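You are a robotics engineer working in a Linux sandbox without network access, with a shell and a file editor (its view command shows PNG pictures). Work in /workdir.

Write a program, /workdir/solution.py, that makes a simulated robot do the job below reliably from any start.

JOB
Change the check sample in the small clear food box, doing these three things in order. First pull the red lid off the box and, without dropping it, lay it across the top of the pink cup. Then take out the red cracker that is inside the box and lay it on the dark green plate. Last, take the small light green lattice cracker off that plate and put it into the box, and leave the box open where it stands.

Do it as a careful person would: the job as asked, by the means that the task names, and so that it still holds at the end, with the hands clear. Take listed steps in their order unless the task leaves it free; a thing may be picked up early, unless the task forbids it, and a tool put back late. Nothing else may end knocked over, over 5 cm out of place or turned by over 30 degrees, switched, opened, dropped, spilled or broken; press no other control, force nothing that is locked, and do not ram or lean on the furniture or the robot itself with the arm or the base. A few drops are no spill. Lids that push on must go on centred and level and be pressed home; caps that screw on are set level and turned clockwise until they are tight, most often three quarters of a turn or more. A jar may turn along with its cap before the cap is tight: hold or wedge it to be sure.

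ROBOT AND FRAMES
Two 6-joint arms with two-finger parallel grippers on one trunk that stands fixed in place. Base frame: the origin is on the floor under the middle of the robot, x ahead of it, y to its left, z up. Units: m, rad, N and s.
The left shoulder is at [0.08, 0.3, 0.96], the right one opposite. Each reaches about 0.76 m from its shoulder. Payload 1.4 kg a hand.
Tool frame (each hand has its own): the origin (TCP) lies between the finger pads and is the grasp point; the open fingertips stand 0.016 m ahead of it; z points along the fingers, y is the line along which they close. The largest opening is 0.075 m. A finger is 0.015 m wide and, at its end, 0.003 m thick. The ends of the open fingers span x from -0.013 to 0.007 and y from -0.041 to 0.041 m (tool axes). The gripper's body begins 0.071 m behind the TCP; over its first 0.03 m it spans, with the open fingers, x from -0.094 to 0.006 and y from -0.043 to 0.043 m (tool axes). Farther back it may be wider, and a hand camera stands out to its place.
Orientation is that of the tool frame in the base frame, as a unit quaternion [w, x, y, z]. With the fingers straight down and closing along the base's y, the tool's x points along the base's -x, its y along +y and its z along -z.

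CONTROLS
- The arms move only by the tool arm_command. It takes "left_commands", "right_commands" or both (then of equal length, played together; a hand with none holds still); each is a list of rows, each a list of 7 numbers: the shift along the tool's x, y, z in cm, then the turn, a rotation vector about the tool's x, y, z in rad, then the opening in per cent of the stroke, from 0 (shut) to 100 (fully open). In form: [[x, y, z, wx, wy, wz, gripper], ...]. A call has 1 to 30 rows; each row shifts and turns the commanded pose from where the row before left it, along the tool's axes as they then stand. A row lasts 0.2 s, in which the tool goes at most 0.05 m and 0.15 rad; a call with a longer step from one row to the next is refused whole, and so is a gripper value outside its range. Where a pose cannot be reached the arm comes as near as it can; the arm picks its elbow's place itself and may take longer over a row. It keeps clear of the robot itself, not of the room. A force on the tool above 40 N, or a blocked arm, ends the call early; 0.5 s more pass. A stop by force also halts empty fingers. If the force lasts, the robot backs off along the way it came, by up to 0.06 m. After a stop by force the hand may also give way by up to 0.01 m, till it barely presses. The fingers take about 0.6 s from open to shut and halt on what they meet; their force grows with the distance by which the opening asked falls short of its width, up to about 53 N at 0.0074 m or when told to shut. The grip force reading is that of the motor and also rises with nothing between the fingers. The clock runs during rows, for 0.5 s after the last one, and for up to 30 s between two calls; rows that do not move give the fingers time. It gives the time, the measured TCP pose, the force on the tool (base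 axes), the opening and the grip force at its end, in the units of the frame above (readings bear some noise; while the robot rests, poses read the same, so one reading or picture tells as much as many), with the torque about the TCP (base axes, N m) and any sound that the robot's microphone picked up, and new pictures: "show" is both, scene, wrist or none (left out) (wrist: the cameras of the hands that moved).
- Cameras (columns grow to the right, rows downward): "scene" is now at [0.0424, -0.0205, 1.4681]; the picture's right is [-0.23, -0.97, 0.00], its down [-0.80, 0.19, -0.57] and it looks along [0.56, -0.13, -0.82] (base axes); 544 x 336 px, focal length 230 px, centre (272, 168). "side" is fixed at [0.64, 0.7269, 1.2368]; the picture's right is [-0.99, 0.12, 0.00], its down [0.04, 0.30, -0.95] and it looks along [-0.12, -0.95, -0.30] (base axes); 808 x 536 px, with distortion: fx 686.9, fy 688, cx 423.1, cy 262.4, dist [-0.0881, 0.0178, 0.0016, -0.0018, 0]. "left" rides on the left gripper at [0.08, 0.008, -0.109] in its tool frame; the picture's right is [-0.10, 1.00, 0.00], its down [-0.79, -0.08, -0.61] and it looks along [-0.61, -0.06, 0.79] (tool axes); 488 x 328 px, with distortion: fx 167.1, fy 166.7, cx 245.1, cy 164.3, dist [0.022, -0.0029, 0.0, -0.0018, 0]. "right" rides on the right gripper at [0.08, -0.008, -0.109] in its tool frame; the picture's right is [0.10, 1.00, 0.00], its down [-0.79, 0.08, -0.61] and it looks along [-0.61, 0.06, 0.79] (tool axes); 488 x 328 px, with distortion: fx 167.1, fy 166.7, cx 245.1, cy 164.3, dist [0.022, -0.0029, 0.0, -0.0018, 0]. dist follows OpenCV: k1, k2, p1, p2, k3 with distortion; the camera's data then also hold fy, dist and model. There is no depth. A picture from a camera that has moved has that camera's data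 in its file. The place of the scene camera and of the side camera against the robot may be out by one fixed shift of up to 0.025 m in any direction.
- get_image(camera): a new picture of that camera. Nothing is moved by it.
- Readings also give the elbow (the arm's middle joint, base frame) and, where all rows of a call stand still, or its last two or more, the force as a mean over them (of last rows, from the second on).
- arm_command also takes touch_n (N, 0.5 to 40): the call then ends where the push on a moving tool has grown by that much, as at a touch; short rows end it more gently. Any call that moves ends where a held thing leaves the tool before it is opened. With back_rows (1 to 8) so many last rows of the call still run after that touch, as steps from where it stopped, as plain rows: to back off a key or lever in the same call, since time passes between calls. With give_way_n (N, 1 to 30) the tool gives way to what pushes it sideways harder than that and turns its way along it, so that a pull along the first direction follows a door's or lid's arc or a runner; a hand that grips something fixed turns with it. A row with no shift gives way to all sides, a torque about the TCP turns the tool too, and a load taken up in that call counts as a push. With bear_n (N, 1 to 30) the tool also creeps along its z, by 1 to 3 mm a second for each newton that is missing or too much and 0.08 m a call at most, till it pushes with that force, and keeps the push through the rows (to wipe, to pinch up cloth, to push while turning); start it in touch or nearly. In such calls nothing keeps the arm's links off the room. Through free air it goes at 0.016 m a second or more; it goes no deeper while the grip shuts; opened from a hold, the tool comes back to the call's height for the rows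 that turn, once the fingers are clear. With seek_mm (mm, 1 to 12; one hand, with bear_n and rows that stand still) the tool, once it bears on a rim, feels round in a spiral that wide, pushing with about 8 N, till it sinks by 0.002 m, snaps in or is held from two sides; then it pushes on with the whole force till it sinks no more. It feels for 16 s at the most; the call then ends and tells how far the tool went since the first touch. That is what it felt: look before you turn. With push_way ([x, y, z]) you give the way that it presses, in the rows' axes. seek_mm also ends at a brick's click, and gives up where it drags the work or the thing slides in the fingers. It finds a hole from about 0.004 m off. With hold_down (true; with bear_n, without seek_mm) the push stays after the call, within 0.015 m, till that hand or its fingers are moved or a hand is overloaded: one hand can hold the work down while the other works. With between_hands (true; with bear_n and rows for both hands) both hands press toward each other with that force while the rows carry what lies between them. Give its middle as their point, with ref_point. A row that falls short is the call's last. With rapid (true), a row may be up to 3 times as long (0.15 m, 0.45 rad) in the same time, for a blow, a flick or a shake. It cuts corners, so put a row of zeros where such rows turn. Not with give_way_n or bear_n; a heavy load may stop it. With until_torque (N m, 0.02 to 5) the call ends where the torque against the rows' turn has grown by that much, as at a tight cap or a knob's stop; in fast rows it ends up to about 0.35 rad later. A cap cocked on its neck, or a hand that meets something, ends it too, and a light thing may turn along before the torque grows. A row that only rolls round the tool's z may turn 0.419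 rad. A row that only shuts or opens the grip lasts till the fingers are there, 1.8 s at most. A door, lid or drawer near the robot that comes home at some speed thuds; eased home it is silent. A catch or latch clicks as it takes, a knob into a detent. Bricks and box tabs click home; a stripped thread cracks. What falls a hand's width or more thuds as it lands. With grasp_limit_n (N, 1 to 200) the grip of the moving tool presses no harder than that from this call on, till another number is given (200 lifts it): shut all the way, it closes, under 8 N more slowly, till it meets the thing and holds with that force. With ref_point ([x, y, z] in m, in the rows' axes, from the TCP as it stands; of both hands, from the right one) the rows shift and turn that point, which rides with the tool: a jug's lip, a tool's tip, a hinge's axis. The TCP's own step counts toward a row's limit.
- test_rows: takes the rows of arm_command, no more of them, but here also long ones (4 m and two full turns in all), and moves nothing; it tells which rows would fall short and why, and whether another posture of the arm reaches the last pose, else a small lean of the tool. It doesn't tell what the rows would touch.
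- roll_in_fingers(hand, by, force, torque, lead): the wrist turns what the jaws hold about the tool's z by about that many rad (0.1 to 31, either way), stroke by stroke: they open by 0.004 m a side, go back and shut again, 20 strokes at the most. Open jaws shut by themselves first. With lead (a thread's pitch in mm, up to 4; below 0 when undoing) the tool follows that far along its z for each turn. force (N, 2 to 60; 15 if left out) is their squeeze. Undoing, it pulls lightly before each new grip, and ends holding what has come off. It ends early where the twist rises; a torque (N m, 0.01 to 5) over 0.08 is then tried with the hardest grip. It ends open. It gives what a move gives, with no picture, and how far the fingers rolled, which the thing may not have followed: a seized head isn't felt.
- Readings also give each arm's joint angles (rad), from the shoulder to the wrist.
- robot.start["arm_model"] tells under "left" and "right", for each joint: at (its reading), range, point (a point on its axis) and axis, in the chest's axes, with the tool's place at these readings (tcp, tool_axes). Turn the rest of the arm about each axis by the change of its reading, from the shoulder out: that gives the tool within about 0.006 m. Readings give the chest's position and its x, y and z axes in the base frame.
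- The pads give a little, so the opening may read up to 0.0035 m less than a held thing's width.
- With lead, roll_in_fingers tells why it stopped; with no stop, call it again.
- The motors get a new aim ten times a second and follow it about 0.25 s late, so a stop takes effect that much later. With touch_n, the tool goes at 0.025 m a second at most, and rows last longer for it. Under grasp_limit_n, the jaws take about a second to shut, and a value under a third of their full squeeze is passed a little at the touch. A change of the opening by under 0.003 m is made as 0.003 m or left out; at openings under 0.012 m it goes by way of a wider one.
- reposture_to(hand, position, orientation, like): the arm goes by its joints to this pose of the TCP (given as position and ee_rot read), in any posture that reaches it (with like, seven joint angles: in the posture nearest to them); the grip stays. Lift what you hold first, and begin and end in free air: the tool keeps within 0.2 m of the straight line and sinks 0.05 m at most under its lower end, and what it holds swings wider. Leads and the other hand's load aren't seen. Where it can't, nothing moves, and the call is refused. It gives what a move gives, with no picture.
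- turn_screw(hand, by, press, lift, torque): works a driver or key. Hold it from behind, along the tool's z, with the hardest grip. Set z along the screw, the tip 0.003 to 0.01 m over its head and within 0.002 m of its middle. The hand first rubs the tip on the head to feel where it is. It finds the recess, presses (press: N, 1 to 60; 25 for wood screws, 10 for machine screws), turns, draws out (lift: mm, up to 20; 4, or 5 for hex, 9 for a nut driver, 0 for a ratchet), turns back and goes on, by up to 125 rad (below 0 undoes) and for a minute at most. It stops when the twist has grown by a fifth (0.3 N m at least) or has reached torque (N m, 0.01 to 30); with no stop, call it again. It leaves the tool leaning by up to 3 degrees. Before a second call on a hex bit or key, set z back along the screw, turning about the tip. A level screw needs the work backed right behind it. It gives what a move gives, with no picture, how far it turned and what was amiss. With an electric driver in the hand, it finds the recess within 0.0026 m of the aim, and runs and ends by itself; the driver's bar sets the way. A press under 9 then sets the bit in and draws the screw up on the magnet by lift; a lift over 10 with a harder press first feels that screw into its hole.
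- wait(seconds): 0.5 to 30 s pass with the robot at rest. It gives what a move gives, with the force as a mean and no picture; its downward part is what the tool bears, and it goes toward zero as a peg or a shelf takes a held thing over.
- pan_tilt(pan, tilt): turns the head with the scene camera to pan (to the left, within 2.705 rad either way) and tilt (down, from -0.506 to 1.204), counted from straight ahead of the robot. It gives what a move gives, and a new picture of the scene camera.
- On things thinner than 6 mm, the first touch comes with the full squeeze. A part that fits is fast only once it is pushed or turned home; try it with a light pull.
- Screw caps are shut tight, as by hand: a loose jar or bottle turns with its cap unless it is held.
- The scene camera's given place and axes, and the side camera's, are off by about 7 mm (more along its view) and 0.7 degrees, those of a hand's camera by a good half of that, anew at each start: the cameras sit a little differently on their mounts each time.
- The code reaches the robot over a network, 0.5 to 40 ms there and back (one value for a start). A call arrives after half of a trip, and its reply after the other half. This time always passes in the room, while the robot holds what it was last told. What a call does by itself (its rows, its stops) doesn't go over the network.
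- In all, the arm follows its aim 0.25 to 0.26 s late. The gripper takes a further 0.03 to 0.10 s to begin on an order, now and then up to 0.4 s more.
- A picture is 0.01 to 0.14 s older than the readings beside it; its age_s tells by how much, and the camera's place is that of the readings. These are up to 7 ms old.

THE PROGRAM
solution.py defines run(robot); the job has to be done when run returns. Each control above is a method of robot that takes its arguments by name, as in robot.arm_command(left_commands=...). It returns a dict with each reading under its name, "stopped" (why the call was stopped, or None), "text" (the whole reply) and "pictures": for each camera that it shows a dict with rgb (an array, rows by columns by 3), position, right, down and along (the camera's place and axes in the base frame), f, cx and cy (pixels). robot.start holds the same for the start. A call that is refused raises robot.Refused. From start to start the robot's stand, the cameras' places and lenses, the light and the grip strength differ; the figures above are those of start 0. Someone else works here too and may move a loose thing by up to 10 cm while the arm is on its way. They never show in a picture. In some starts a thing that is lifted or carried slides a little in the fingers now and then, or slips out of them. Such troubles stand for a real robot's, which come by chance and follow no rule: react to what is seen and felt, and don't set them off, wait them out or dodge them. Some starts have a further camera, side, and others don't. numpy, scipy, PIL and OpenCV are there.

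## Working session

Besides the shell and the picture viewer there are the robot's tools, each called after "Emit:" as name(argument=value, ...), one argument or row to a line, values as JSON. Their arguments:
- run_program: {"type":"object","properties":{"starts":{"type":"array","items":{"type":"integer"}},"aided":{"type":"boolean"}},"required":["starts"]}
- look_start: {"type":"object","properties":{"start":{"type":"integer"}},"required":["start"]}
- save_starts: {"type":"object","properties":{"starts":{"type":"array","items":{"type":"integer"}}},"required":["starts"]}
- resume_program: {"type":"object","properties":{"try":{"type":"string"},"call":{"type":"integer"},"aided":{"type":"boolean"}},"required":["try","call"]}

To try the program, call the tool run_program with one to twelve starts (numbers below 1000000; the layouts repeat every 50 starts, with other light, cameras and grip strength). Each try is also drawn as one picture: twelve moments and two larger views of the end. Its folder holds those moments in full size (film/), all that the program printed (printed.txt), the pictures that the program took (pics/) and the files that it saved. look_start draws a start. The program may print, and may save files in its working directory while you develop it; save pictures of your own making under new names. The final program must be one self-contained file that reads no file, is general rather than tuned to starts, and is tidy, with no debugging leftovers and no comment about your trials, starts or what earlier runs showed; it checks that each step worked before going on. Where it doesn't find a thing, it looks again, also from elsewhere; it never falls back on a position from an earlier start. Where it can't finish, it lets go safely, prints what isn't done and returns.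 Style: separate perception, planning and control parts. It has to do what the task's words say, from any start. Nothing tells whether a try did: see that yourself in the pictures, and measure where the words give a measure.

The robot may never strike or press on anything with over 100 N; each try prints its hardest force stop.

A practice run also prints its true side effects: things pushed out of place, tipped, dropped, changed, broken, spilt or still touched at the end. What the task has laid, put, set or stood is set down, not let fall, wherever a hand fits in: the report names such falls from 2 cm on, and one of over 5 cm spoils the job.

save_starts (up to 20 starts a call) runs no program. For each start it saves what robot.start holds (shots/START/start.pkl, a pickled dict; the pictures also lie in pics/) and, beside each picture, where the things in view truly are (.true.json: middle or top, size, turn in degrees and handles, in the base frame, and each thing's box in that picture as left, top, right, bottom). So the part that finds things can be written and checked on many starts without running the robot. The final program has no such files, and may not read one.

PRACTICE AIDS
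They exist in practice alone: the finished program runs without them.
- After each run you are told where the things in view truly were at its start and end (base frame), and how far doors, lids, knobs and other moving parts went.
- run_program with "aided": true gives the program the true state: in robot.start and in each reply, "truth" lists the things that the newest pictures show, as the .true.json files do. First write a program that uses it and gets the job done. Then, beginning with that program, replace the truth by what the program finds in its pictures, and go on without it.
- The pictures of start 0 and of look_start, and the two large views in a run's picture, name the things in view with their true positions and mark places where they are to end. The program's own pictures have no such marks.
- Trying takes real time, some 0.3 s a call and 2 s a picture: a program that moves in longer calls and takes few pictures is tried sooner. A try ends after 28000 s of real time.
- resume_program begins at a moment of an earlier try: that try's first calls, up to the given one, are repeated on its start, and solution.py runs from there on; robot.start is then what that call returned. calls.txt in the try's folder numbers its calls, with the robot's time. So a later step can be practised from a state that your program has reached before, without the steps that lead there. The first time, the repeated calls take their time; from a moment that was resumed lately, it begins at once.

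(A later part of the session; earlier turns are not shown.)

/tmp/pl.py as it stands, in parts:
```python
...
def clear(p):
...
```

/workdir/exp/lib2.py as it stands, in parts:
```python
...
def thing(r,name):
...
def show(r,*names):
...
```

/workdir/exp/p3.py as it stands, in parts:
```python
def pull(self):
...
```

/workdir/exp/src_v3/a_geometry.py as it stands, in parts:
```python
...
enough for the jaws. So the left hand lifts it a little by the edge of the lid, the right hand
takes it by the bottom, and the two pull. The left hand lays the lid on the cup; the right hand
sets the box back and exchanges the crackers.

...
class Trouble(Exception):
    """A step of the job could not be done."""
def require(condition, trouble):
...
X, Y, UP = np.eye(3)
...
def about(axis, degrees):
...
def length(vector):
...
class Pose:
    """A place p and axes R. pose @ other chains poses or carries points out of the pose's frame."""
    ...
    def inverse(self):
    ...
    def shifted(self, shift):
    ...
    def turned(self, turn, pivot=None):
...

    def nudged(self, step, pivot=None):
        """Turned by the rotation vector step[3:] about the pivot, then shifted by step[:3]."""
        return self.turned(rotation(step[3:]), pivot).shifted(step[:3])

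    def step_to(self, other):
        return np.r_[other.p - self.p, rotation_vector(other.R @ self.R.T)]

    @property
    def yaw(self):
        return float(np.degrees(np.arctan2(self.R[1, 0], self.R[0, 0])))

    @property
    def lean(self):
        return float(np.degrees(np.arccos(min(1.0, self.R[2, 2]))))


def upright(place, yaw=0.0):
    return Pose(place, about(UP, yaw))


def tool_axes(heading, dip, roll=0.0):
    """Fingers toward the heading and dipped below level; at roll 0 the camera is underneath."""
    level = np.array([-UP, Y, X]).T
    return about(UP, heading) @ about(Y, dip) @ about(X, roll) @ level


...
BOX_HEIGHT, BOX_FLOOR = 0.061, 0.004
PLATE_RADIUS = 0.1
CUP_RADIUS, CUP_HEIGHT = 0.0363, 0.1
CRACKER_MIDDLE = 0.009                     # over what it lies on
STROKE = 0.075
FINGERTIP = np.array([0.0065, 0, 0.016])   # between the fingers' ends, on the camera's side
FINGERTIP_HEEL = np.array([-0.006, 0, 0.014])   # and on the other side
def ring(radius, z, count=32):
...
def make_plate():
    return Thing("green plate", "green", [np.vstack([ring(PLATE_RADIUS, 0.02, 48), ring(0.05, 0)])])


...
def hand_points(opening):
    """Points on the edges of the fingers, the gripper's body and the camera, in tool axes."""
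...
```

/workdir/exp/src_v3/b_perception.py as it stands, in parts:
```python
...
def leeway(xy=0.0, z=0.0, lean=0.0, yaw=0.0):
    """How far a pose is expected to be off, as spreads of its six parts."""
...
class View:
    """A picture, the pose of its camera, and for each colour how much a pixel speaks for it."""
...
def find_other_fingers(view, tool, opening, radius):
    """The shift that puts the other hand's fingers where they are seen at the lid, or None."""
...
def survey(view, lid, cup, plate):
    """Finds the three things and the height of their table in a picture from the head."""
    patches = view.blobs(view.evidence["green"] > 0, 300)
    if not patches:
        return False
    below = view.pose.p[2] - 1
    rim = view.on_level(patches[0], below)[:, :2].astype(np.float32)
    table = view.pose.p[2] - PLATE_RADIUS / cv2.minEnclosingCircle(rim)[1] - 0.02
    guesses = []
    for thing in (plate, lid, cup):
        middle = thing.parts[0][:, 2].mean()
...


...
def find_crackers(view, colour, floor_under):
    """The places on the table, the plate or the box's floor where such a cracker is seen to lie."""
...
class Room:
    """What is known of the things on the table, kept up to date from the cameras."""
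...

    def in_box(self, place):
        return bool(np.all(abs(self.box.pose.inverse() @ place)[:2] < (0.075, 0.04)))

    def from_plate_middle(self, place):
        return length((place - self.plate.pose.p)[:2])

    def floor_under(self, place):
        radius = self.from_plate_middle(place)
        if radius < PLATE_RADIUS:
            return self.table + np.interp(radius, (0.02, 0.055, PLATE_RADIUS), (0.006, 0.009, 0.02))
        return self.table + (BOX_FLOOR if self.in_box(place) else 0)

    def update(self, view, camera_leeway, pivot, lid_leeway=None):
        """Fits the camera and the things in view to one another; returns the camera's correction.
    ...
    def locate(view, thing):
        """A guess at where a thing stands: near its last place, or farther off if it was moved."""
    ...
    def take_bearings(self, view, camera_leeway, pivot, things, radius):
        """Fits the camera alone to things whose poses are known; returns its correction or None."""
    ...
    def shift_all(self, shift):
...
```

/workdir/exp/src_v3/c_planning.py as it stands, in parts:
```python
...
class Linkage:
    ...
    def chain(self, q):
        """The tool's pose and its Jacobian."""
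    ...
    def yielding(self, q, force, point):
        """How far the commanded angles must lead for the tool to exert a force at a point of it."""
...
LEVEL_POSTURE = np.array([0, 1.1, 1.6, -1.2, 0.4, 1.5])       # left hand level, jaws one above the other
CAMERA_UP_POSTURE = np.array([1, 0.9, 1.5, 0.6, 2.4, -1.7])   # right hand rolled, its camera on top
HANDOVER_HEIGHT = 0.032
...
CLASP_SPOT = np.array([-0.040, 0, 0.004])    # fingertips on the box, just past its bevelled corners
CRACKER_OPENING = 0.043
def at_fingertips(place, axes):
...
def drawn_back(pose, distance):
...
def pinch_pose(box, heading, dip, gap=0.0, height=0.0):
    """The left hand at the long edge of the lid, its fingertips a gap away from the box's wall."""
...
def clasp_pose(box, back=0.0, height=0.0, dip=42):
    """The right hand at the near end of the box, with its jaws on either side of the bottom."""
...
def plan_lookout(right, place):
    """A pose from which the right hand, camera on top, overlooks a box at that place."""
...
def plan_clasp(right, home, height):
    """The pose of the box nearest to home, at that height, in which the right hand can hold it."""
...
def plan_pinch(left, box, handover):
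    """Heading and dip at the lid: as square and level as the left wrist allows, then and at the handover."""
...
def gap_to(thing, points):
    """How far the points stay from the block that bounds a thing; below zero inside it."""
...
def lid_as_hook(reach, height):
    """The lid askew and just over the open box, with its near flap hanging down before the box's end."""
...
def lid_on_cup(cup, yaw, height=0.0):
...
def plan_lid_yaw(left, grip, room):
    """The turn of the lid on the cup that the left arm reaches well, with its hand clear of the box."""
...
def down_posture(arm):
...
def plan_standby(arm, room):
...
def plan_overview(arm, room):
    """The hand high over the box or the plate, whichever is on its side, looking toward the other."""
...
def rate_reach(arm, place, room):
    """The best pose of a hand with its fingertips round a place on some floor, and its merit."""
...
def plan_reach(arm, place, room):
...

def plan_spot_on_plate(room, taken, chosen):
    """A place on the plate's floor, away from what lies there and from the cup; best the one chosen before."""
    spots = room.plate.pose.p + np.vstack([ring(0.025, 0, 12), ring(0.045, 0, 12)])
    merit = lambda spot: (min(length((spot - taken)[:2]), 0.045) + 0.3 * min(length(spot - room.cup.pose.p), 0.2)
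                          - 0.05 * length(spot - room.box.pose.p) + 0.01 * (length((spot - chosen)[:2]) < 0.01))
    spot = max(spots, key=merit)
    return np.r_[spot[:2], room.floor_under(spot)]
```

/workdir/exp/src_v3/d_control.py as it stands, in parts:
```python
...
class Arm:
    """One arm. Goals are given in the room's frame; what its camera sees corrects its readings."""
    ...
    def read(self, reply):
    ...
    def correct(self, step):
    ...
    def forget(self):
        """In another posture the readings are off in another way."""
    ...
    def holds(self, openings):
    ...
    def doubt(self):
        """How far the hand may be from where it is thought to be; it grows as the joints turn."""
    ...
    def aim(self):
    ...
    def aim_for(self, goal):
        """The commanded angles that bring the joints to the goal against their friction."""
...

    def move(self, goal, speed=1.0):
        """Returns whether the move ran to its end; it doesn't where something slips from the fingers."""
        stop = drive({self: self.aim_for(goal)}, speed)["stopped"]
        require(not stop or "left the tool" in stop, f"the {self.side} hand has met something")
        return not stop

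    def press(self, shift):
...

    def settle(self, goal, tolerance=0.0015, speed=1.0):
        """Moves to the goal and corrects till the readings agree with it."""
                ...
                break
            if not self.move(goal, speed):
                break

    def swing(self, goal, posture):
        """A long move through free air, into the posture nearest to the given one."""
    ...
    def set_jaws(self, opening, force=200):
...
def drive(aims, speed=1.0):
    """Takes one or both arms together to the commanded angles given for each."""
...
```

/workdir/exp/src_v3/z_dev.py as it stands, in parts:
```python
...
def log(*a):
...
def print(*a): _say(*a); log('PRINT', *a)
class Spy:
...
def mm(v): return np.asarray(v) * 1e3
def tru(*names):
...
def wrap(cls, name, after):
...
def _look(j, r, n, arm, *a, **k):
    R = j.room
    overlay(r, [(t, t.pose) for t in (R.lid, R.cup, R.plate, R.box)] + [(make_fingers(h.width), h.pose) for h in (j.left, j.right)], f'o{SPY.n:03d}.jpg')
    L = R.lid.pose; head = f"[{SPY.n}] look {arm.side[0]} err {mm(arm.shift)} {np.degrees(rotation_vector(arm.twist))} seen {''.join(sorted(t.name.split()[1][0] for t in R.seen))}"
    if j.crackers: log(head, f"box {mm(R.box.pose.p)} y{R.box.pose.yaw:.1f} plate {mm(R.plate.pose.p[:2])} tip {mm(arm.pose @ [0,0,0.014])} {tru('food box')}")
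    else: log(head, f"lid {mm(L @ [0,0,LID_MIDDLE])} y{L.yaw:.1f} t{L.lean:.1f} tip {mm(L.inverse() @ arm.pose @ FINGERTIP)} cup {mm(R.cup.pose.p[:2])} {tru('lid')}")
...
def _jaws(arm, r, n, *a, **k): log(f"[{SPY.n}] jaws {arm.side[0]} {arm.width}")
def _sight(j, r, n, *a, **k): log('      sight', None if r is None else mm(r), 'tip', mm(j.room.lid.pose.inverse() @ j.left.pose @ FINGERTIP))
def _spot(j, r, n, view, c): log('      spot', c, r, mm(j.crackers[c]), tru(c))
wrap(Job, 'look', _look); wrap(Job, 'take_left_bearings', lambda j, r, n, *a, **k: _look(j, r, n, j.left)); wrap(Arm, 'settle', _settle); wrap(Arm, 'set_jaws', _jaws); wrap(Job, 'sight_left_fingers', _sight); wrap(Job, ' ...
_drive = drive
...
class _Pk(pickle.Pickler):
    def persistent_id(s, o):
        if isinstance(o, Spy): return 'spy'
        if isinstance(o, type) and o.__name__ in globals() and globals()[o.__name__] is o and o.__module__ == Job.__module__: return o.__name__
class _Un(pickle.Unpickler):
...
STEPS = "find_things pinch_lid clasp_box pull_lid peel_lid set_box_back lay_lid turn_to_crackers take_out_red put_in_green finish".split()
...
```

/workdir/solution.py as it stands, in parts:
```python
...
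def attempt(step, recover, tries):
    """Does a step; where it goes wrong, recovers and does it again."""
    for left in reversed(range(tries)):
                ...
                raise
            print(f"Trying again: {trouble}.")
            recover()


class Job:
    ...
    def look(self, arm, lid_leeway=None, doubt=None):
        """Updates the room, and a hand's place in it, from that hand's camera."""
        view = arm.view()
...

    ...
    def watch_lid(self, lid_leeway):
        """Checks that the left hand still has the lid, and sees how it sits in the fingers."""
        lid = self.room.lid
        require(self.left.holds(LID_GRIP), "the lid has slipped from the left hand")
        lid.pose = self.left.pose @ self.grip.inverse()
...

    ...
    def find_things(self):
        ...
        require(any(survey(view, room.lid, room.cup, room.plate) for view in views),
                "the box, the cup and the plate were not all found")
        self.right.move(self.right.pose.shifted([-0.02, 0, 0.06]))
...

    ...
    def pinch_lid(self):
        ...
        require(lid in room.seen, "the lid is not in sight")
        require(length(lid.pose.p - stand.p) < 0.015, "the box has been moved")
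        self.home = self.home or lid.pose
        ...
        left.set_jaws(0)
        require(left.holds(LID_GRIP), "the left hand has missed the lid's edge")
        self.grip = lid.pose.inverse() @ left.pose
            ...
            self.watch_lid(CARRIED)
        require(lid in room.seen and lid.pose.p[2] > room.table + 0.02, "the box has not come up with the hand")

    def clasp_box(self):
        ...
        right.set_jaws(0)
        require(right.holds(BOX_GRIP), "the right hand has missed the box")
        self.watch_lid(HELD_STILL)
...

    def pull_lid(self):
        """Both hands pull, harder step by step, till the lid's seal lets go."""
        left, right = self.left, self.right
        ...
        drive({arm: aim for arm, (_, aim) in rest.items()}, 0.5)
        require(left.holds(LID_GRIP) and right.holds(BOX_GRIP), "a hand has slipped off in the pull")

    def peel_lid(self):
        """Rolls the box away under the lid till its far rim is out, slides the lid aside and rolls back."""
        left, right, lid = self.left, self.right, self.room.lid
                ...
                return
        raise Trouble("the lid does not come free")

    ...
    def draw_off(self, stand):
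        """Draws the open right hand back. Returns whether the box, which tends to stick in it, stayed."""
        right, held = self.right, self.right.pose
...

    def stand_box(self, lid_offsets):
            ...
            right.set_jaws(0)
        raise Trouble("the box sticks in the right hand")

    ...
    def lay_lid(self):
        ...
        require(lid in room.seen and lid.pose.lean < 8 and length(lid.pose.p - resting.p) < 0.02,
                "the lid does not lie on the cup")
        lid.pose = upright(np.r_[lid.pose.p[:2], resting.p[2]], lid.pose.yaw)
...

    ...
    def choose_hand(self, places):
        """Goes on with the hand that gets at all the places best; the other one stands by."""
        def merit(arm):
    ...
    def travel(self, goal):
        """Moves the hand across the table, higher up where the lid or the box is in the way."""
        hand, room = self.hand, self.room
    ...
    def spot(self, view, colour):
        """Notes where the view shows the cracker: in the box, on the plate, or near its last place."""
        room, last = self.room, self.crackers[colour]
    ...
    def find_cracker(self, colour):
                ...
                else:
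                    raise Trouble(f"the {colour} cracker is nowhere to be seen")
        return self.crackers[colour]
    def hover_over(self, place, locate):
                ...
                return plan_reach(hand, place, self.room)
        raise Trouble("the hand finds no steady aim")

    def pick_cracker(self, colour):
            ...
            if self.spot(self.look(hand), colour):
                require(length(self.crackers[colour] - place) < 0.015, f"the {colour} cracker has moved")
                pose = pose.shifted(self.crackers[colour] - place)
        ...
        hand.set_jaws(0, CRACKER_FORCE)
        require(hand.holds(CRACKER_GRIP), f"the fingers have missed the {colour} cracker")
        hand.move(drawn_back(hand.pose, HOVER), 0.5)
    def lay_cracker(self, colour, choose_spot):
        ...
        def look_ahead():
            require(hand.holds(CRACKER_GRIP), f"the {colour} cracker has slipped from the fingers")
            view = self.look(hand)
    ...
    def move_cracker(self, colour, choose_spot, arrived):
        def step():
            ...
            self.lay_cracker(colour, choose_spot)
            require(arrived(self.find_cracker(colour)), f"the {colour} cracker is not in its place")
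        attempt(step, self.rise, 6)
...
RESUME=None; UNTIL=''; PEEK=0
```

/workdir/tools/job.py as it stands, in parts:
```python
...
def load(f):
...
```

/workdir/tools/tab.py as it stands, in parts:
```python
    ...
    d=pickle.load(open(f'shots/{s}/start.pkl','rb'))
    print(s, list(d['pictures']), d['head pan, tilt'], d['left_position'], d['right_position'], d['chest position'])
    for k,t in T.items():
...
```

View /workdir/view/m.png

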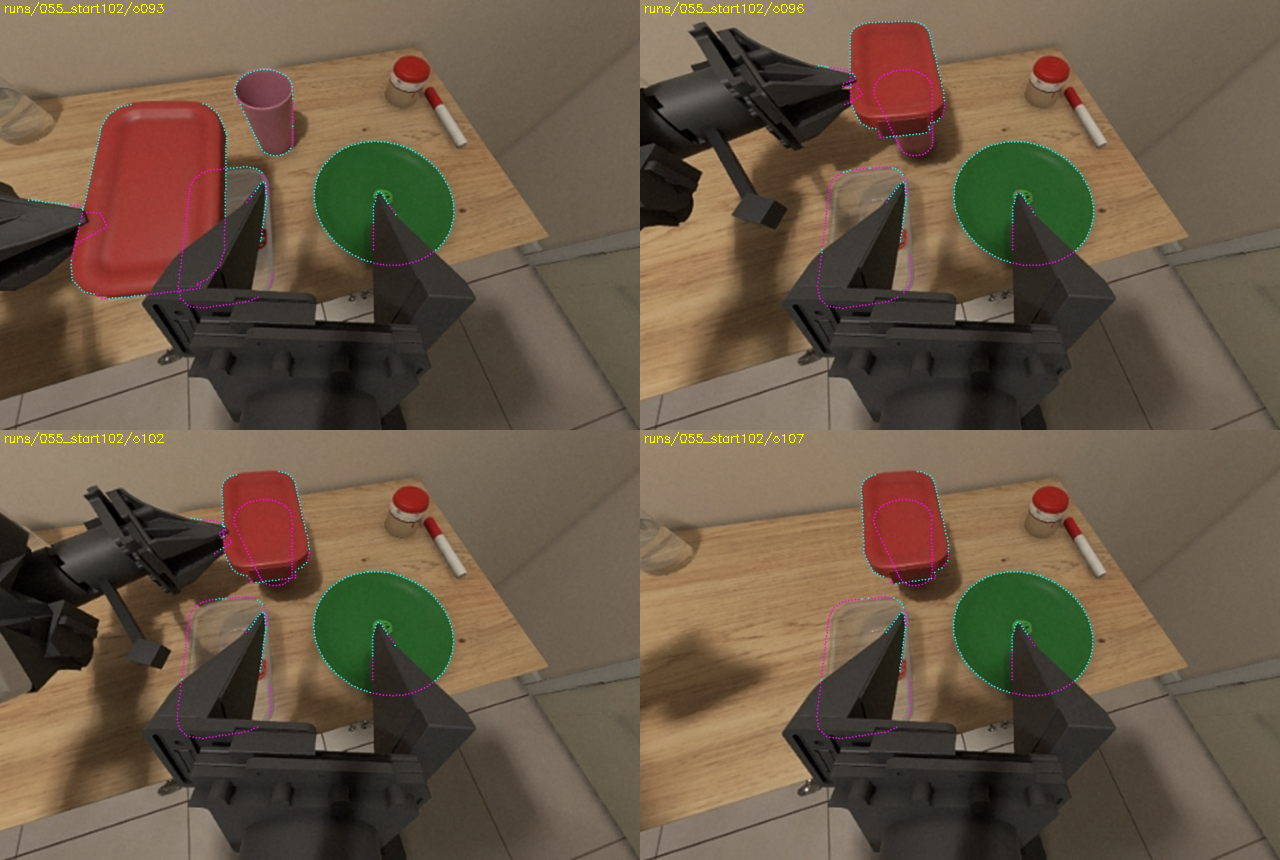

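```bash
cd /workdir; ls runs/055_start102 | grep -v "^o[0-9]" ; ls runs/055_start102/pics | head -5;  ls runs/055_start102/pics | wc -l; ls runs/055_start102/film; ls runs | grep 055 | head -3; ls pics | head
```

```text
calls.txt
clasp_box.pkl
film
film.png
find_things.pkl
finish.pkl
lay_lid.pkl
log.txt
peel_lid.pkl
pics
pinch_lid.pkl
printed.txt
pull_lid.pkl
put_in_green.pkl
set_box_back.pkl
solution.py
take_out_red.pkl
turn_to_crackers.pkl
000_left.json
000_left.png
000_right.json
000_right.png
000_scene.json
102
00_0s.png
01_24s.png
02_40s.png
03_57s.png
04_74s.png
05_91s.png
06_105s.png
07_130s.png
08_157s.png
09_190s.png
10_225s.png
11_264s.png
055_start100
055_start101
055_start102
```

```bash
cd /workdir; cat > src/e_job.py <<'EOF'


# ----------------------------------------------------------------------------------------- job

LID_GRIP = (0.011, 0.02)         # openings at which the jaws hold the lid's rim,
BOX_GRIP = (0.068, 0.0747)       # the bottom of the box,
CRACKER_GRIP = (0.018, 0.036)    # and a cracker
CRACKER_FORCE = 5
HOVER = 0.09

HELD_STILL = leeway(xy=0.002, z=0.002, lean=0.4, yaw=1)    # leeways of the lid in the left hand
SLID = leeway(xy=0.005, z=0.002, lean=2, yaw=1)
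CARRIED = leeway(xy=0.01, z=0.01, lean=4, yaw=4)


def attempt(step, tries, recover=None):
    """Does a step; where it goes wrong, recovers and does it again."""
    for count in range(1, tries + 1):
        try:
            if recover and count > 1:
                recover()
            return step()
        except Trouble as trouble:
            if count == tries:
                raise
            print(f"Trying again: {trouble}.")


class Workplace:
    """The two arms and the room, tied to one another by the cameras."""

    def __init__(self, robot):
        self.robot = robot
        self.left, self.right = Arm(robot, "left"), Arm(robot, "right")
        self.room = Room()

    def look(self, arm, lid_leeway=None, doubt=None):
        """Updates the room, and a hand's place in it, from that hand's camera."""
        view = arm.view()
        arm.correct(self.room.update(view, arm.doubt() if doubt is None else doubt, arm.pose.p, lid_leeway))
        if self.room.seen:
            arm.last_look = arm.q
        return view

    def head_views(self):
        """Views from the head: as it stood at first, then turned to either side, then raised."""
        pan, tilt = self.robot.start["head pan, tilt"]
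        for turn, nod in ((0, 0), (0.3, 0), (-0.3, 0), (0, -0.25)):
            yield View(self.robot.pan_tilt(pan=pan + turn, tilt=tilt + nod)["pictures"]["scene"])

    def look_round(self):
        """Updates the room from one view of the head after the other."""
        for view in self.head_views():
            self.room.update(view, leeway(xy=0.02, z=0.02, lean=1, yaw=1), view.pose.p)
            yield view

    def make_sure_of(self, thing):
        """Turns to the head's camera for a thing that the last picture did not show."""
        require(thing in self.room.seen or any(thing in self.room.seen for _ in self.look_round()),
                f"the {thing.name} is not in sight")

    def find_things(self):
        room, right = self.room, self.right
        views = chain([View(self.robot.start["pictures"]["scene"])], self.head_views())
        require(any(survey(view, room.lid, room.cup, room.plate) for view in views),
                "the box, the cup and the plate were not all found")
        right.move(right.pose.shifted([-0.02, 0, 0.06]))
        right.swing(plan_lookout(right, room.lid.pose.p), CAMERA_UP_POSTURE)
        self.look(right, doubt=leeway(xy=0.03, z=0.02, lean=3, yaw=3))
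        share = -0.6 * right.shift    # of the disagreement, most lies with the head's camera
        room.shift_all(share)
        right.correct(np.r_[share, 0, 0, 0])


class LidWork:
    """Pulls the lid off the box, stands the box back, and lays the lid on the cup."""

    def __init__(self, work):
        self.work, self.room, self.left, self.right = work, work.room, work.left, work.right
        self.home = None     # where the box stood
        self.grip = None     # the left hand against the lid, while it holds it
        self.clasp = None    # the right hand against the box, while it holds it

    def move_lid(self):
        attempt(self.work.find_things, 2)
        attempt(self.open_box, 5, self.regroup)
        attempt(self.set_box_back, 2)
        attempt(self.bring_lid_to_cup, 4)
        self.lay_lid()

    # Looking

    def take_left_bearings(self, doubt, things, radius):
        view = self.left.view()
        step = self.room.take_bearings(view, doubt, self.left.pose.p, things, radius)
        if step is not None:
            self.left.correct(step)
        return view

    def sight_left_fingers(self, radius):
        left = self.left
        shift = find_other_fingers(self.work.look(self.right), left.pose, left.width, radius)
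        if shift is not None:
            left.correct(np.r_[shift, 0, 0, 0])

    def watch_lid(self, lid_leeway):
        """Checks that the left hand still has the lid, and sees how it sits in the fingers."""
        lid = self.room.lid
        require(self.left.holds(LID_GRIP), "the lid has slipped from the left hand")
        lid.pose = self.left.pose @ self.grip.inverse()
        self.work.look(self.right, lid_leeway)
        self.grip = lid.pose.inverse() @ self.left.pose

    # Opening

    def open_box(self):
        if not self.grip:
            self.pinch_lid()
        if not self.clasp:
            self.lift_box()
            self.clasp_box()
        self.pull_lid()
        self.peel_lid()

    def approach_lid(self):
        """Brings the open left hand before the edge of the lid; returns its heading and dip."""
        left, right, room, lid = self.left, self.right, self.room, self.room.lid
        stand = lid.pose
        if not self.clasp:
            right.settle(plan_lookout(right, stand.p), 0.01)
        left.jaws = 0.045
        left.swing(pinch_pose(stand.shifted(-0.03 * X), -70, 2, 0.07, 0.10), LEVEL_POSTURE)
        self.work.look(right)
        self.work.make_sure_of(lid)
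        require(length(lid.pose.p - stand.p) < 0.015, "the box has been moved")
        heading, dip = plan_pinch(left, lid.pose, plan_clasp(right, self.home or lid.pose, HANDOVER_HEIGHT))
        self.take_left_bearings(left.doubt(), [lid, room.cup, room.plate], 0.042)
        for gap, height in ((0.04, 0.015), (0.02, 0)):
            left.settle(pinch_pose(lid.pose, heading, dip, gap, height), 0.003)
            self.sight_left_fingers(0.018)
            require(lid in room.seen and length(lid.pose.p - stand.p) < 0.015, "the box has been moved")
            self.take_left_bearings(leeway(xy=0.0005, z=0.008, lean=0.1, yaw=0.1), [lid], 0)
            self.sight_left_fingers(0.006)
        return heading, dip

    def pinch_lid(self):
        """Slides the left jaws over the lid's edge till the box is seen to yield, and shuts them."""
        left, room, lid = self.left, self.room, self.room.lid
        heading, dip = self.approach_lid()
        stand = lid.pose
        left.settle(pinch_pose(lid.pose, heading, dip, 0.012))
        for push in (0.001, 0.004, 0.007):
            before = lid.pose
            left.settle(pinch_pose(lid.pose, heading, dip, -push), speed=0.3)
            self.work.look(self.right)
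            require(length(lid.pose.p - stand.p) < 0.02, "the box has been moved")
            if (before.inverse() @ lid.pose).p[1] < -0.0007:
                break
        self.home = self.home or stand
        left.set_jaws(0)
        require(left.holds(LID_GRIP), "the left hand has missed the lid's edge")
        self.grip = lid.pose.inverse() @ left.pose
        room.landmarks.remove(lid)

    def lift_box(self):
        """Lifts the shut box by its lid to where the right hand can get at its bottom."""
        left, room, lid = self.left, self.room, self.room.lid
        handover = plan_clasp(self.right, self.home, HANDOVER_HEIGHT)
        left.move(left.pose.shifted(0.015 * UP), 0.5)
        for _ in range(2):
            left.settle(handover @ self.grip, 0.003, 0.5)
            self.watch_lid(CARRIED)
        require(lid in room.seen and lid.pose.p[2] > room.table + 0.02, "the box has not come up with the hand")

    def clasp_box(self):
        right, lid = self.right, self.room.lid
        for back, height in ((0.06, 0.05), (0.032, 0), (0.018, 0)):
            right.settle(clasp_pose(lid.pose, back, height), 0.003 if back > 0.02 else 0.001)
            self.watch_lid(HELD_STILL)
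        for _ in range(3):
            right.settle(clasp_pose(lid.pose), speed=0.3)
            self.watch_lid(HELD_STILL)
            if (lid.pose.inverse() @ right.pose @ FINGERTIP)[0] > CLASP_SPOT[0] - 0.002:
                break
        right.set_jaws(0)
        require(right.holds(BOX_GRIP), "the right hand has missed the box")
        self.clasp = lid.pose.inverse() @ right.pose
        self.watch_lid(HELD_STILL)
        self.clasp = lid.pose.inverse() @ right.pose

    def pull_lid(self):
        """Both hands pull, harder step by step, till the lid's seal lets go."""
        left, right = self.left, self.right
        way = self.room.lid.pose.R @ [0.05, 0.2, 1]
        pulls = {left: (way, np.array([0, 0, 0.012])), right: (-way, np.array([0, -0.025, 0.01]))}
        rest = {arm: (arm.aim(), arm.links.yielding(arm.q, *pull)) for arm, pull in pulls.items()}
        apart = left.pose.p - right.pose.p
        for force in range(4, 37, 2):
            reply = drive({arm: aim + force * lead for arm, (aim, lead) in rest.items()}, 0.3)
            held = left.holds(LID_GRIP) and right.holds(BOX_GRIP)
            if "pop" in reply["text"] or not held or (left.pose.p - right.pose.p - apart) @ way > 0.015:
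                break
        drive({arm: aim for arm, (aim, _) in rest.items()}, 0.5)
        require(left.holds(LID_GRIP) and right.holds(BOX_GRIP), "a hand has slipped off in the pull")

    def peel_lid(self):
        """Rolls the box away under the lid till its far rim is out, slides the lid aside and rolls back."""
        left, right, lid = self.left, self.right, self.room.lid
        box = right.pose @ self.clasp.inverse()
        hand, held = left.pose.shifted(0.008 * UP), right.pose.shifted(0.008 * UP)
        for roll in (12.5, 16, 19, 22):
            goals = {left: hand.shifted(box.R @ [0, 0.002, 0.002]),
                     right: held.turned(about(box.R[:, 0], roll), hand @ FINGERTIP)}
            for _ in range(2):
                drive({arm: arm.aim_for(goal) for arm, goal in goals.items()}, 0.4)
            for _ in range(2):
                left.move(hand.shifted(box.R @ [0, 0.016, 0.002]), 0.4)
            right.move(held, 0.5)
            self.watch_lid(SLID)
            if (self.clasp @ right.pose.inverse() @ lid.pose).p[1] > 0.009:
                return
        raise Trouble("the lid does not come free")

    # Putting down

    def lower_box(self, lid_offset):
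        """Takes the clasped box down at its home till the fingers touch the table; returns its stand."""
        left, right = self.left, self.right
        stand = plan_clasp(right, self.home, 0) @ Pose([0.004, 0, 0])
        for height in (0.018, 0.002):
            goals = {right: stand.shifted(height * UP) @ self.clasp}
            if left.holds(LID_GRIP):
                goals[left] = stand.shifted(max(height, 0.007) * UP) @ lid_offset @ self.grip
            for _ in range(2):
                drive({arm: arm.aim_for(goal) for arm, goal in goals.items()}, 0.4)
            if left in goals:
                self.watch_lid(SLID)
        box = right.pose @ self.clasp.inverse()
        return upright(np.r_[box.p[:2], (right.pose @ FINGERTIP_HEEL)[2]], box.yaw)

    def draw_off(self, stand):
        """Draws the open right hand back. Returns whether the box, which tends to stick in it, stayed."""
        right, held = self.right, self.right.pose
        for back in (0.028, 0.042, 0.056):
            right.move(held.shifted(stand.R @ [-back, 0, 0]), 0.3)
            right.set_jaws(0.069)
            free = right.width < 0.0705
            right.set_jaws(STROKE)
            if free:
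                right.move(held.shifted(stand.R @ [-0.06, 0, 0.06]), 0.5)
                return True
        return False

    def stand_box(self, lid_offsets):
        """Stands the clasped box at its home. The lid holds it back while the right hand lets go."""
        left, right, room = self.left, self.right, self.room
        for offset in lid_offsets:
            stand = self.lower_box(offset)
            right.set_jaws(STROKE)
            for _ in range(2 * left.holds(LID_GRIP)):
                left.settle(stand @ offset @ self.grip, 0.001, 0.4)
                self.watch_lid(SLID)
            if self.draw_off(stand):
                self.clasp = None
                room.box.pose = upright(np.r_[(stand @ [-0.006, 0, 0])[:2], room.table], stand.yaw)
                return
            right.set_jaws(0)
        raise Trouble("the box sticks in the right hand")

    def set_box_back(self):
        left, box = self.left, self.room.box
        if self.clasp:
            self.stand_box([lid_as_hook(0.005, 0.014), lid_as_hook(0.008, 0.012), lid_as_hook(0.008, 0.017)])
        left.move(left.pose.shifted(box.pose.R @ [0, 0.003, 0.025]), 0.4)
        left.move(left.pose.shifted(box.pose.R @ [0.02, 0.015, 0.03]), 0.5)
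        self.right.move(clasp_pose(box.pose, 0.054, 0.14, 34))

    def bring_lid_to_cup(self):
        """Carries the lid beside the cup, where both cameras see the two, and from there over it."""
        left, room, cup = self.left, self.room, self.room.cup
        place = cup.pose.p
        self.right.move(at_fingertips(place + [-0.2, -0.02, 0.17], tool_axes(-12, 28, 180)))
        self.watch_lid(CARRIED)
        self.work.make_sure_of(cup)
        require(length(cup.pose.p - place) < 0.03, "the cup has been moved")
        place, over = cup.pose.p, lid_on_cup(cup.pose, plan_lid_yaw(left, self.grip, room), 0.03)
        left.settle(over.shifted([-0.02, 0.09, 0]) @ self.grip, 0.006, 0.6)
        self.take_left_bearings(left.doubt(), [cup, room.plate], 0.03)
        self.watch_lid(CARRIED)
        require(length(cup.pose.p - place) < 0.012, "the cup has been moved")
        left.settle(over @ self.grip, 0.003, 0.6)
        self.watch_lid(CARRIED)
        self.work.look(left, doubt=leeway(xy=0.001, z=0.002, lean=0.3, yaw=0.3))
        require(length(cup.pose.p - place) < 0.012, "the cup has been moved")

    def lay_lid(self):
        left, room, lid, cup = self.left, self.room, self.room.lid, self.room.cup
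        yaw = lid.pose.yaw
        room.landmarks.remove(cup)
        left.settle(lid_on_cup(cup.pose, yaw, 0.012) @ self.grip, 0.002, 0.5)
        self.watch_lid(CARRIED)
        left.settle(lid_on_cup(cup.pose, yaw, 0.005) @ self.grip, 0.001, 0.4)
        left.move(lid_on_cup(cup.pose, yaw, -0.004) @ self.grip, 0.3)
        self.watch_lid(CARRIED)
        self.leave_lid(0.034)
        left.move(pinch_pose(room.box.pose, -66, 2, 0.12, 0.11))
        self.work.look(self.right, CARRIED)
        resting = lid_on_cup(cup.pose, lid.pose.yaw)
        require(lid in room.seen and lid.pose.lean < 8 and length(lid.pose.p - resting.p) < 0.02,
                "the lid does not lie on the cup")
        lid.pose = upright(np.r_[lid.pose.p[:2], resting.p[2]], lid.pose.yaw)
        room.landmarks += [lid, room.box]

    def leave_lid(self, opening):
        left = self.left
        left.set_jaws(opening)
        self.grip = None
        left.move(left.pose.shifted(self.room.lid.pose.R @ [0, 0.03, 0]), 0.4)
        left.move(left.pose.shifted([-0.02, 0.06, 0.05]))

    # When something has gone wrong

    def regroup(self):
        """Gets ready to open the box anew. A right hand that still has the box keeps it."""
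        left, right, room, lid = self.left, self.right, self.room, self.room.lid
        if not (self.clasp and right.holds(BOX_GRIP)):
            self.put_down()
        elif not left.holds(LID_GRIP):
            self.leave_lid(0.045)
            right.settle(plan_clasp(right, self.home, HANDOVER_HEIGHT) @ self.clasp, 0.003, 0.5)
            lid.pose = right.pose @ self.clasp.inverse()
            room.landmarks = [lid, room.plate, room.cup]

    def put_down(self):
        """Stands the box on the table with the lid on it, and takes both hands away."""
        left, right, room, lid = self.left, self.right, self.room, self.room.lid
        if self.clasp and right.holds(BOX_GRIP):
            self.stand_box([Pose()] * 2)
        elif right.pose.p[2] < room.table + 0.1:
            right.set_jaws(STROKE)
            right.move(right.pose.shifted(lid.pose.R @ [-0.04, 0, 0.02]), 0.5)
        self.clasp = None
        right.move(plan_lookout(right, (self.home or lid.pose).p))
        if self.grip and left.holds(LID_GRIP):
            stand = room.box.pose or self.home
            left.settle(stand.shifted((lid.pose.p[2] - stand.p[2]) * UP) @ self.grip, 0.005, 0.5)
            left.settle(stand.shifted(0.002 * UP) @ self.grip, 0.003, 0.5)
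            lid.pose = stand
        if left.pose.p[2] < room.table + 0.12:
            self.leave_lid(0.045)
        lid.pose = upright(np.r_[lid.pose.p[:2], room.table], lid.pose.yaw)
        room.landmarks, self.grip = [lid, room.plate, room.cup], None
        self.work.look(right)

    def let_go(self):
        if self.home and self.room.box not in self.room.landmarks:
            self.put_down()


class CrackerWork:
    """Exchanges the two crackers, each with the hand that gets at it best."""

    def __init__(self, work):
        self.work, self.room = work, work.room
        self.hand = None     # the arm that is at work
        self.places = {}     # where each cracker was last seen or let go
        self.spot = None     # the place on the plate that is meant for the red one

    def take_out_red(self):
        self.get_ready()
        self.move_cracker("red")

    def put_in_green(self):
        self.move_cracker("green")

    def check_all(self):
        """Looks the result over, mends what has come out of place, and takes the hand away."""
        room = self.room
        self.travel(plan_overview(self.hand, room))
        for colour in ("red", "green"):
            if not self.has_arrived(colour):
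                self.move_cracker(colour)
        self.stand_by()
        self.work.make_sure_of(room.lid)
        require(length((room.lid.pose.p - room.cup.pose.p)[:2]) < 0.03, "the lid is no longer where it was laid")

    # Looking

    def notice(self, view, colour):
        """Notes where the view shows the cracker: in the box, on the plate, or near its last place."""
        room, last = self.room, self.places[colour]
        places = [place for place in find_crackers(view, colour, room.floor_under)
                  if room.in_box(place) or room.on_plate(place) or length(place - last) < 0.12]
        if places:
            self.places[colour] = min(places, key=lambda place: length(place - last))
        return bool(places)

    def views(self):
        """Views of the table: from where the hand is, from over the plate and the box, from the head."""
        hand, room = self.hand, self.room
        yield self.work.look(hand)
        for place in sorted((room.box_middle, room.plate_middle), key=lambda place: length(place - hand.pose.p)):
            pose, _ = rate_reach(hand, place, room)
            if pose:
                self.travel(drawn_back(pose, 0.13))
                yield self.work.look(hand)
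        self.travel(plan_overview(hand, room))
        yield self.work.look(hand)
        hand.move(plan_standby(hand, room))
        yield from self.work.look_round()

    def find(self, colour):
        require(any(self.notice(view, colour) for view in self.views()),
                f"the {colour} cracker is nowhere to be seen")
        return self.places[colour]

    def has_arrived(self, colour):
        place = self.find(colour)
        return self.room.on_plate(place, 0.02) if colour == "red" else self.room.in_box(place)

    def goal(self, colour):
        if colour == "green":
            return self.room.box_middle
        self.spot = plan_spot_on_plate(self.room, self.places["green"], self.spot)
        return self.spot

    # Moving

    def get_ready(self):
        room, right = self.room, self.work.right
        self.places = {"red": room.box_middle, "green": room.plate_middle}
        right.move(right.pose.shifted([-0.02, -0.03, 0.03]))
        for arm in (self.work.left, right):
            arm.jaws = CRACKER_OPENING
            arm.swing(plan_standby(arm, room), down_posture(arm))
            arm.forget()

    def choose_hand(self, places):
        """Goes on with the hand that gets at all the places best; the other one stands by."""
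        def merit(arm):
            return min(rate_reach(arm, place, self.room)[1] for place in places) + 0.06 * (arm is self.hand)

        hand = max((self.work.right, self.work.left), key=merit)
        if hand is not self.hand:
            self.stand_by()
            self.hand = hand
            hand.move(plan_overview(hand, self.room))
            self.work.look(hand)

    def stand_by(self):
        if self.hand:
            self.travel(plan_overview(self.hand, self.room))
            self.hand.move(plan_standby(self.hand, self.room))

    def travel(self, goal):
        """Moves the hand across the table, higher up where the lid or the box is in the way."""
        hand, room = self.hand, self.room
        points = hand_points(hand.width)
        way = [Pose(place, goal.R) @ points for place in np.linspace(hand.pose.p, goal.p, 12)[1:-1]]
        if min(gap_to(thing, np.vstack(way)) for thing in (room.lid, room.box)) < 0.008:
            hand.move(hand.pose.shifted(0.05 * UP))
            hand.move(goal.shifted(0.05 * UP))
        hand.settle(goal, 0.004, 0.7)

    def hover_over(self, place, locate):
        """Brings the hand over a place, located anew till it keeps still; returns the pose down there."""
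        hand = self.hand
        for _ in range(5):
            self.travel(drawn_back(plan_reach(hand, place, self.room), HOVER))
            aimed, poised, place = place, hand.q, locate()
            if length(place - aimed) < 0.01 and length(hand.q - poised) < 0.01:
                return plan_reach(hand, place, self.room)
        raise Trouble("the hand finds no steady aim")

    def pick(self, colour):
        hand = self.hand
        pose = self.hover_over(self.places[colour], lambda: self.find(colour))
        for back in (0.07, 0.02):
            place = self.places[colour]
            hand.settle(drawn_back(pose, back), 0.002, 0.6)
            if self.notice(self.work.look(hand), colour):
                require(length(self.places[colour] - place) < 0.015, f"the {colour} cracker has moved")
                pose = pose.shifted(self.places[colour] - place)
        hand.settle(pose, 0.002, 0.4)
        hand.set_jaws(0, CRACKER_FORCE)
        require(hand.holds(CRACKER_GRIP), f"the fingers have missed the {colour} cracker")
        hand.move(drawn_back(hand.pose, HOVER), 0.5)

    def lay(self, colour):
        hand = self.hand

        def look_ahead():
            require(hand.holds(CRACKER_GRIP), f"the {colour} cracker has slipped from the fingers")
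            view = self.work.look(hand)
            if colour == "red":
                self.notice(view, "green")
            return self.goal(colour)

        pose = self.hover_over(self.goal(colour), look_ahead)
        place = self.goal(colour)
        hand.settle(drawn_back(pose, 0.07), 0.002, 0.6)
        require(length(look_ahead() - place) < 0.02, f"the place for the {colour} cracker has moved")
        self.set_down(pose)
        self.places[colour] = place

    def set_down(self, pose):
        hand = self.hand
        hand.settle(drawn_back(pose, 0.015), 0.003, 0.5)
        hand.settle(pose, 0.002, 0.3)
        hand.set_jaws(CRACKER_OPENING)
        hand.move(drawn_back(hand.pose, HOVER), 0.5)

    def rise(self):
        hand = self.hand
        if not hand.holds(CRACKER_GRIP):
            hand.set_jaws(CRACKER_OPENING)
        height = hand.pose.p[2] - self.room.table
        hand.move(drawn_back(hand.pose, max(0, 0.11 - height)), 0.5)

    def move_cracker(self, colour):
        def step():
            if not (self.hand and self.hand.holds(CRACKER_GRIP)):
                self.choose_hand([self.places[colour], self.goal(colour)])
                self.pick(colour)
            self.lay(colour)
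            require(self.has_arrived(colour), f"the {colour} cracker is not in its place")

        attempt(step, 6, self.rise)

    def let_go(self):
        """Lays a cracker that is still held on the plate, and takes the hand away."""
        if self.hand:
            self.rise()
            if self.hand.holds(CRACKER_GRIP):
                pose = plan_reach(self.hand, self.goal("red"), self.room)
                self.travel(drawn_back(pose, HOVER))
                self.set_down(pose)
            self.stand_by()


def run(robot):
    work = Workplace(robot)
    lid, crackers = LidWork(work), CrackerWork(work)
    steps = {"laying the lid on the cup": lid.move_lid,
             "laying the red cracker on the plate": crackers.take_out_red,
             "putting the green cracker into the box": crackers.put_in_green,
             "checking the result": crackers.check_all}
    undone = list(steps)
    try:
        for name, step in steps.items():
            step()
            undone.remove(name)
        print("The lid lies on the cup, the red cracker on the plate, the green one in the open box.")
    except (Trouble, robot.Refused) as trouble:
        print(f"Giving up: {trouble}. Not done: {', '.join(undone)}.")
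        try:
            attempt(lid.let_go, 2)
            attempt(crackers.let_go, 2)
        except (Trouble, robot.Refused) as trouble:
            print(f"The hands may not be clear: {trouble}.")
EOF
python3 - <<'EOF'
import re
p='/workdir/src/b_perception.py'; s=open(p).read()
s=s.replace('''    def in_box(self, place):
        return bool(np.all(abs(self.box.pose.inverse() @ place)[:2] < (0.075, 0.04)))

    def from_plate_middle(self, place):
        return length((place - self.plate.pose.p)[:2])

    def floor_under(self, place):
        radius = self.from_plate_middle(place)
        if radius < PLATE_RADIUS:
            return''','''    @property
    def box_middle(self):
        return self.box.pose.p + BOX_FLOOR * UP

    @property
    def plate_middle(self):
        return self.plate.pose.p + PLATE_FLOOR * UP

    def in_box(self, place):
        return bool(np.all(abs(self.box.pose.inverse() @ place)[:2] < (0.075, 0.04)))

    def on_plate(self, place, margin=0.0):
        return length((place - self.plate.pose.p)[:2]) < PLATE_RADIUS - margin

    def floor_under(self, place):
        if self.on_plate(place):
            radius = length((place - self.plate.pose.p)[:2])
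            return''').replace("(0.006, 0.009, 0.02))","(PLATE_FLOOR, 0.009, PLATE_RIM))").replace("minEnclosingCircle(rim)[1] - 0.02","minEnclosingCircle(rim)[1] - PLATE_RIM")
open(p,'w').write(s)
p='/workdir/src/a_geometry.py'; s=open(p).read()
s=s.replace("PLATE_RADIUS = 0.1\n","PLATE_RADIUS, PLATE_RIM, PLATE_FLOOR = 0.1, 0.02, 0.006\n").replace("ring(PLATE_RADIUS, 0.02, 48)","ring(PLATE_RADIUS, PLATE_RIM, 48)")
s=s.replace('''takes it by the bottom, and the two pull. The left hand lays the lid on the cup; the right hand
sets the box back and exchanges the crackers.''','''takes it by the bottom, and the two pull. The right hand sets the box back, the left one lays the
lid on the cup, and then the crackers are exchanged.''')
open(p,'w').write(s)
p='/workdir/src/c_planning.py'; s=open(p).read()
old=s[s.index("def plan_spot_on_plate"):]
new='''def plan_spot_on_plate(room, taken, chosen):
    """A place on the plate's floor, away from what lies there and from the cup; best the one chosen before."""
    def merit(spot):
        again = chosen is not None and length((spot - chosen)[:2]) < 0.01
        return (min(length((spot - taken)[:2]), 0.045) + 0.3 * min(length(spot - room.cup.pose.p), 0.2)
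                - 0.05 * length(spot - room.box.pose.p) + 0.01 * again)

    spot = max(room.plate.pose.p + np.vstack([ring(0.025, 0, 12), ring(0.045, 0, 12)]), key=merit)
    return np.r_[spot[:2], room.floor_under(spot)]

'''
s=s.replace(old,new); open(p,'w').write(s)
p='/workdir/src/d_control.py'; s=open(p).read()
old=s[s.index("    def move(self, goal"):s.index("    def settle(")]
s=s.replace(old,'''    def move(self, goal, speed=1.0):
        stop = drive({self: self.aim_for(goal)}, speed)["stopped"] or ""
        require("left the tool" not in stop, f"the {self.side} hand has lost what it held")
        require(not stop, f"the {self.side} hand has met something")

''').replace('''            if not self.move(goal, speed):
                break
''','''            self.move(goal, speed)
''')
open(p,'w').write(s.rstrip()+"\n")
p='/workdir/src/z_dev.py'; s=open(p).read()
s=s.replace("if j.crackers: log(head","if R.box in R.landmarks: log(head")
s=s.replace("def _sight(j, r, n, *a, **k): log('      sight', None if r is None else mm(r), 'tip'","def _sight(j, r, n, *a, **k): log('      sight', 'tip'")
s=s.replace("mm(j.crackers[c])","mm(j.places[c])")
s=s.replace("for h in (j.left, j.right)]","for h in (j.left, j.right)]")
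s=s.replace("wrap(Job, 'look', _look); wrap(Job, 'take_left_bearings'","wrap(Workplace, 'look', _look); wrap(LidWork, 'take_left_bearings'").replace("wrap(Job, 'sight_left_fingers', _sight); wrap(Job, 'spot', _spot)","wrap(LidWork, 'sight_left_fingers', _sight); wrap(CrackerWork, 'notice', _spot)")
s=s.replace("o.__module__ == Job.__module__","o.__module__ == Arm.__module__")
old=s[s.index("STEPS = "):]
new='''STEPS = [(Workplace, 'find_things')] + [(LidWork, n) for n in 'pinch_lid lift_box clasp_box pull_lid peel_lid set_box_back bring_lid_to_cup lay_lid regroup put_down let_go'.split()] + [(CrackerWork, n) for n in 'take_out_red put_in_green check_all let_go'.split()]
ALL = {}
for _c in (Workplace, LidWork, CrackerWork): wrap(_c, '__init__', lambda j, r, n, *a: ALL.__setitem__(type(j).__name__, j))
BEFORE, SKIP = {}, []
def _step(cls, name):
    f = getattr(cls, name)
    def g(self, *a, **k):
        if SKIP:
            if name != SKIP[0]: return
            SKIP.clear()
        if name == UNTIL: raise Until
        log(f'== {name} call {SPY.n} t {SPY.t}')
        if not os.path.exists(name + '.pkl'): _Pk(open(name + '.pkl', 'wb')).dump((ALL, SPY.n))
        if name in BEFORE: BEFORE.pop(name)(self)
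        r = f(self, *a, **k)
        if SPY.truth and PEEK:
            SPY.get_image(camera='scene'); log('   ', tru('lid', 'food box', 'red', 'green', 'plastic cup', 'side plate'))
        return r
    setattr(cls, name, g)
for _c, _n in STEPS: _step(_c, _n)
_run = run
def run(robot):
    global SPY
    SPY = Spy(robot)
    if RESUME:
        saved, SPY.n = _Un(open(f'/workdir/runs/{RESUME[0]}/{RESUME[1]}.pkl', 'rb')).load()
        ALL.update(saved); SKIP.append(RESUME[1])
        for c in (Workplace, LidWork, CrackerWork):
            c.__new__ = staticmethod(lambda cls, *a: saved[cls.__name__]); c.__init__ = lambda *a: None
        SPY.start = dict(robot.start); SPY.start.setdefault('head pan, tilt', [-0.227, 0.965])
    try: _run(SPY)
    except Until: pass
    log('end call', SPY.n, 't', SPY.t)
'''
s=s.replace(old,new); open(p,'w').write(s)
EOF
./dev.sh None "" 1 && echo built
```

```text
built
```

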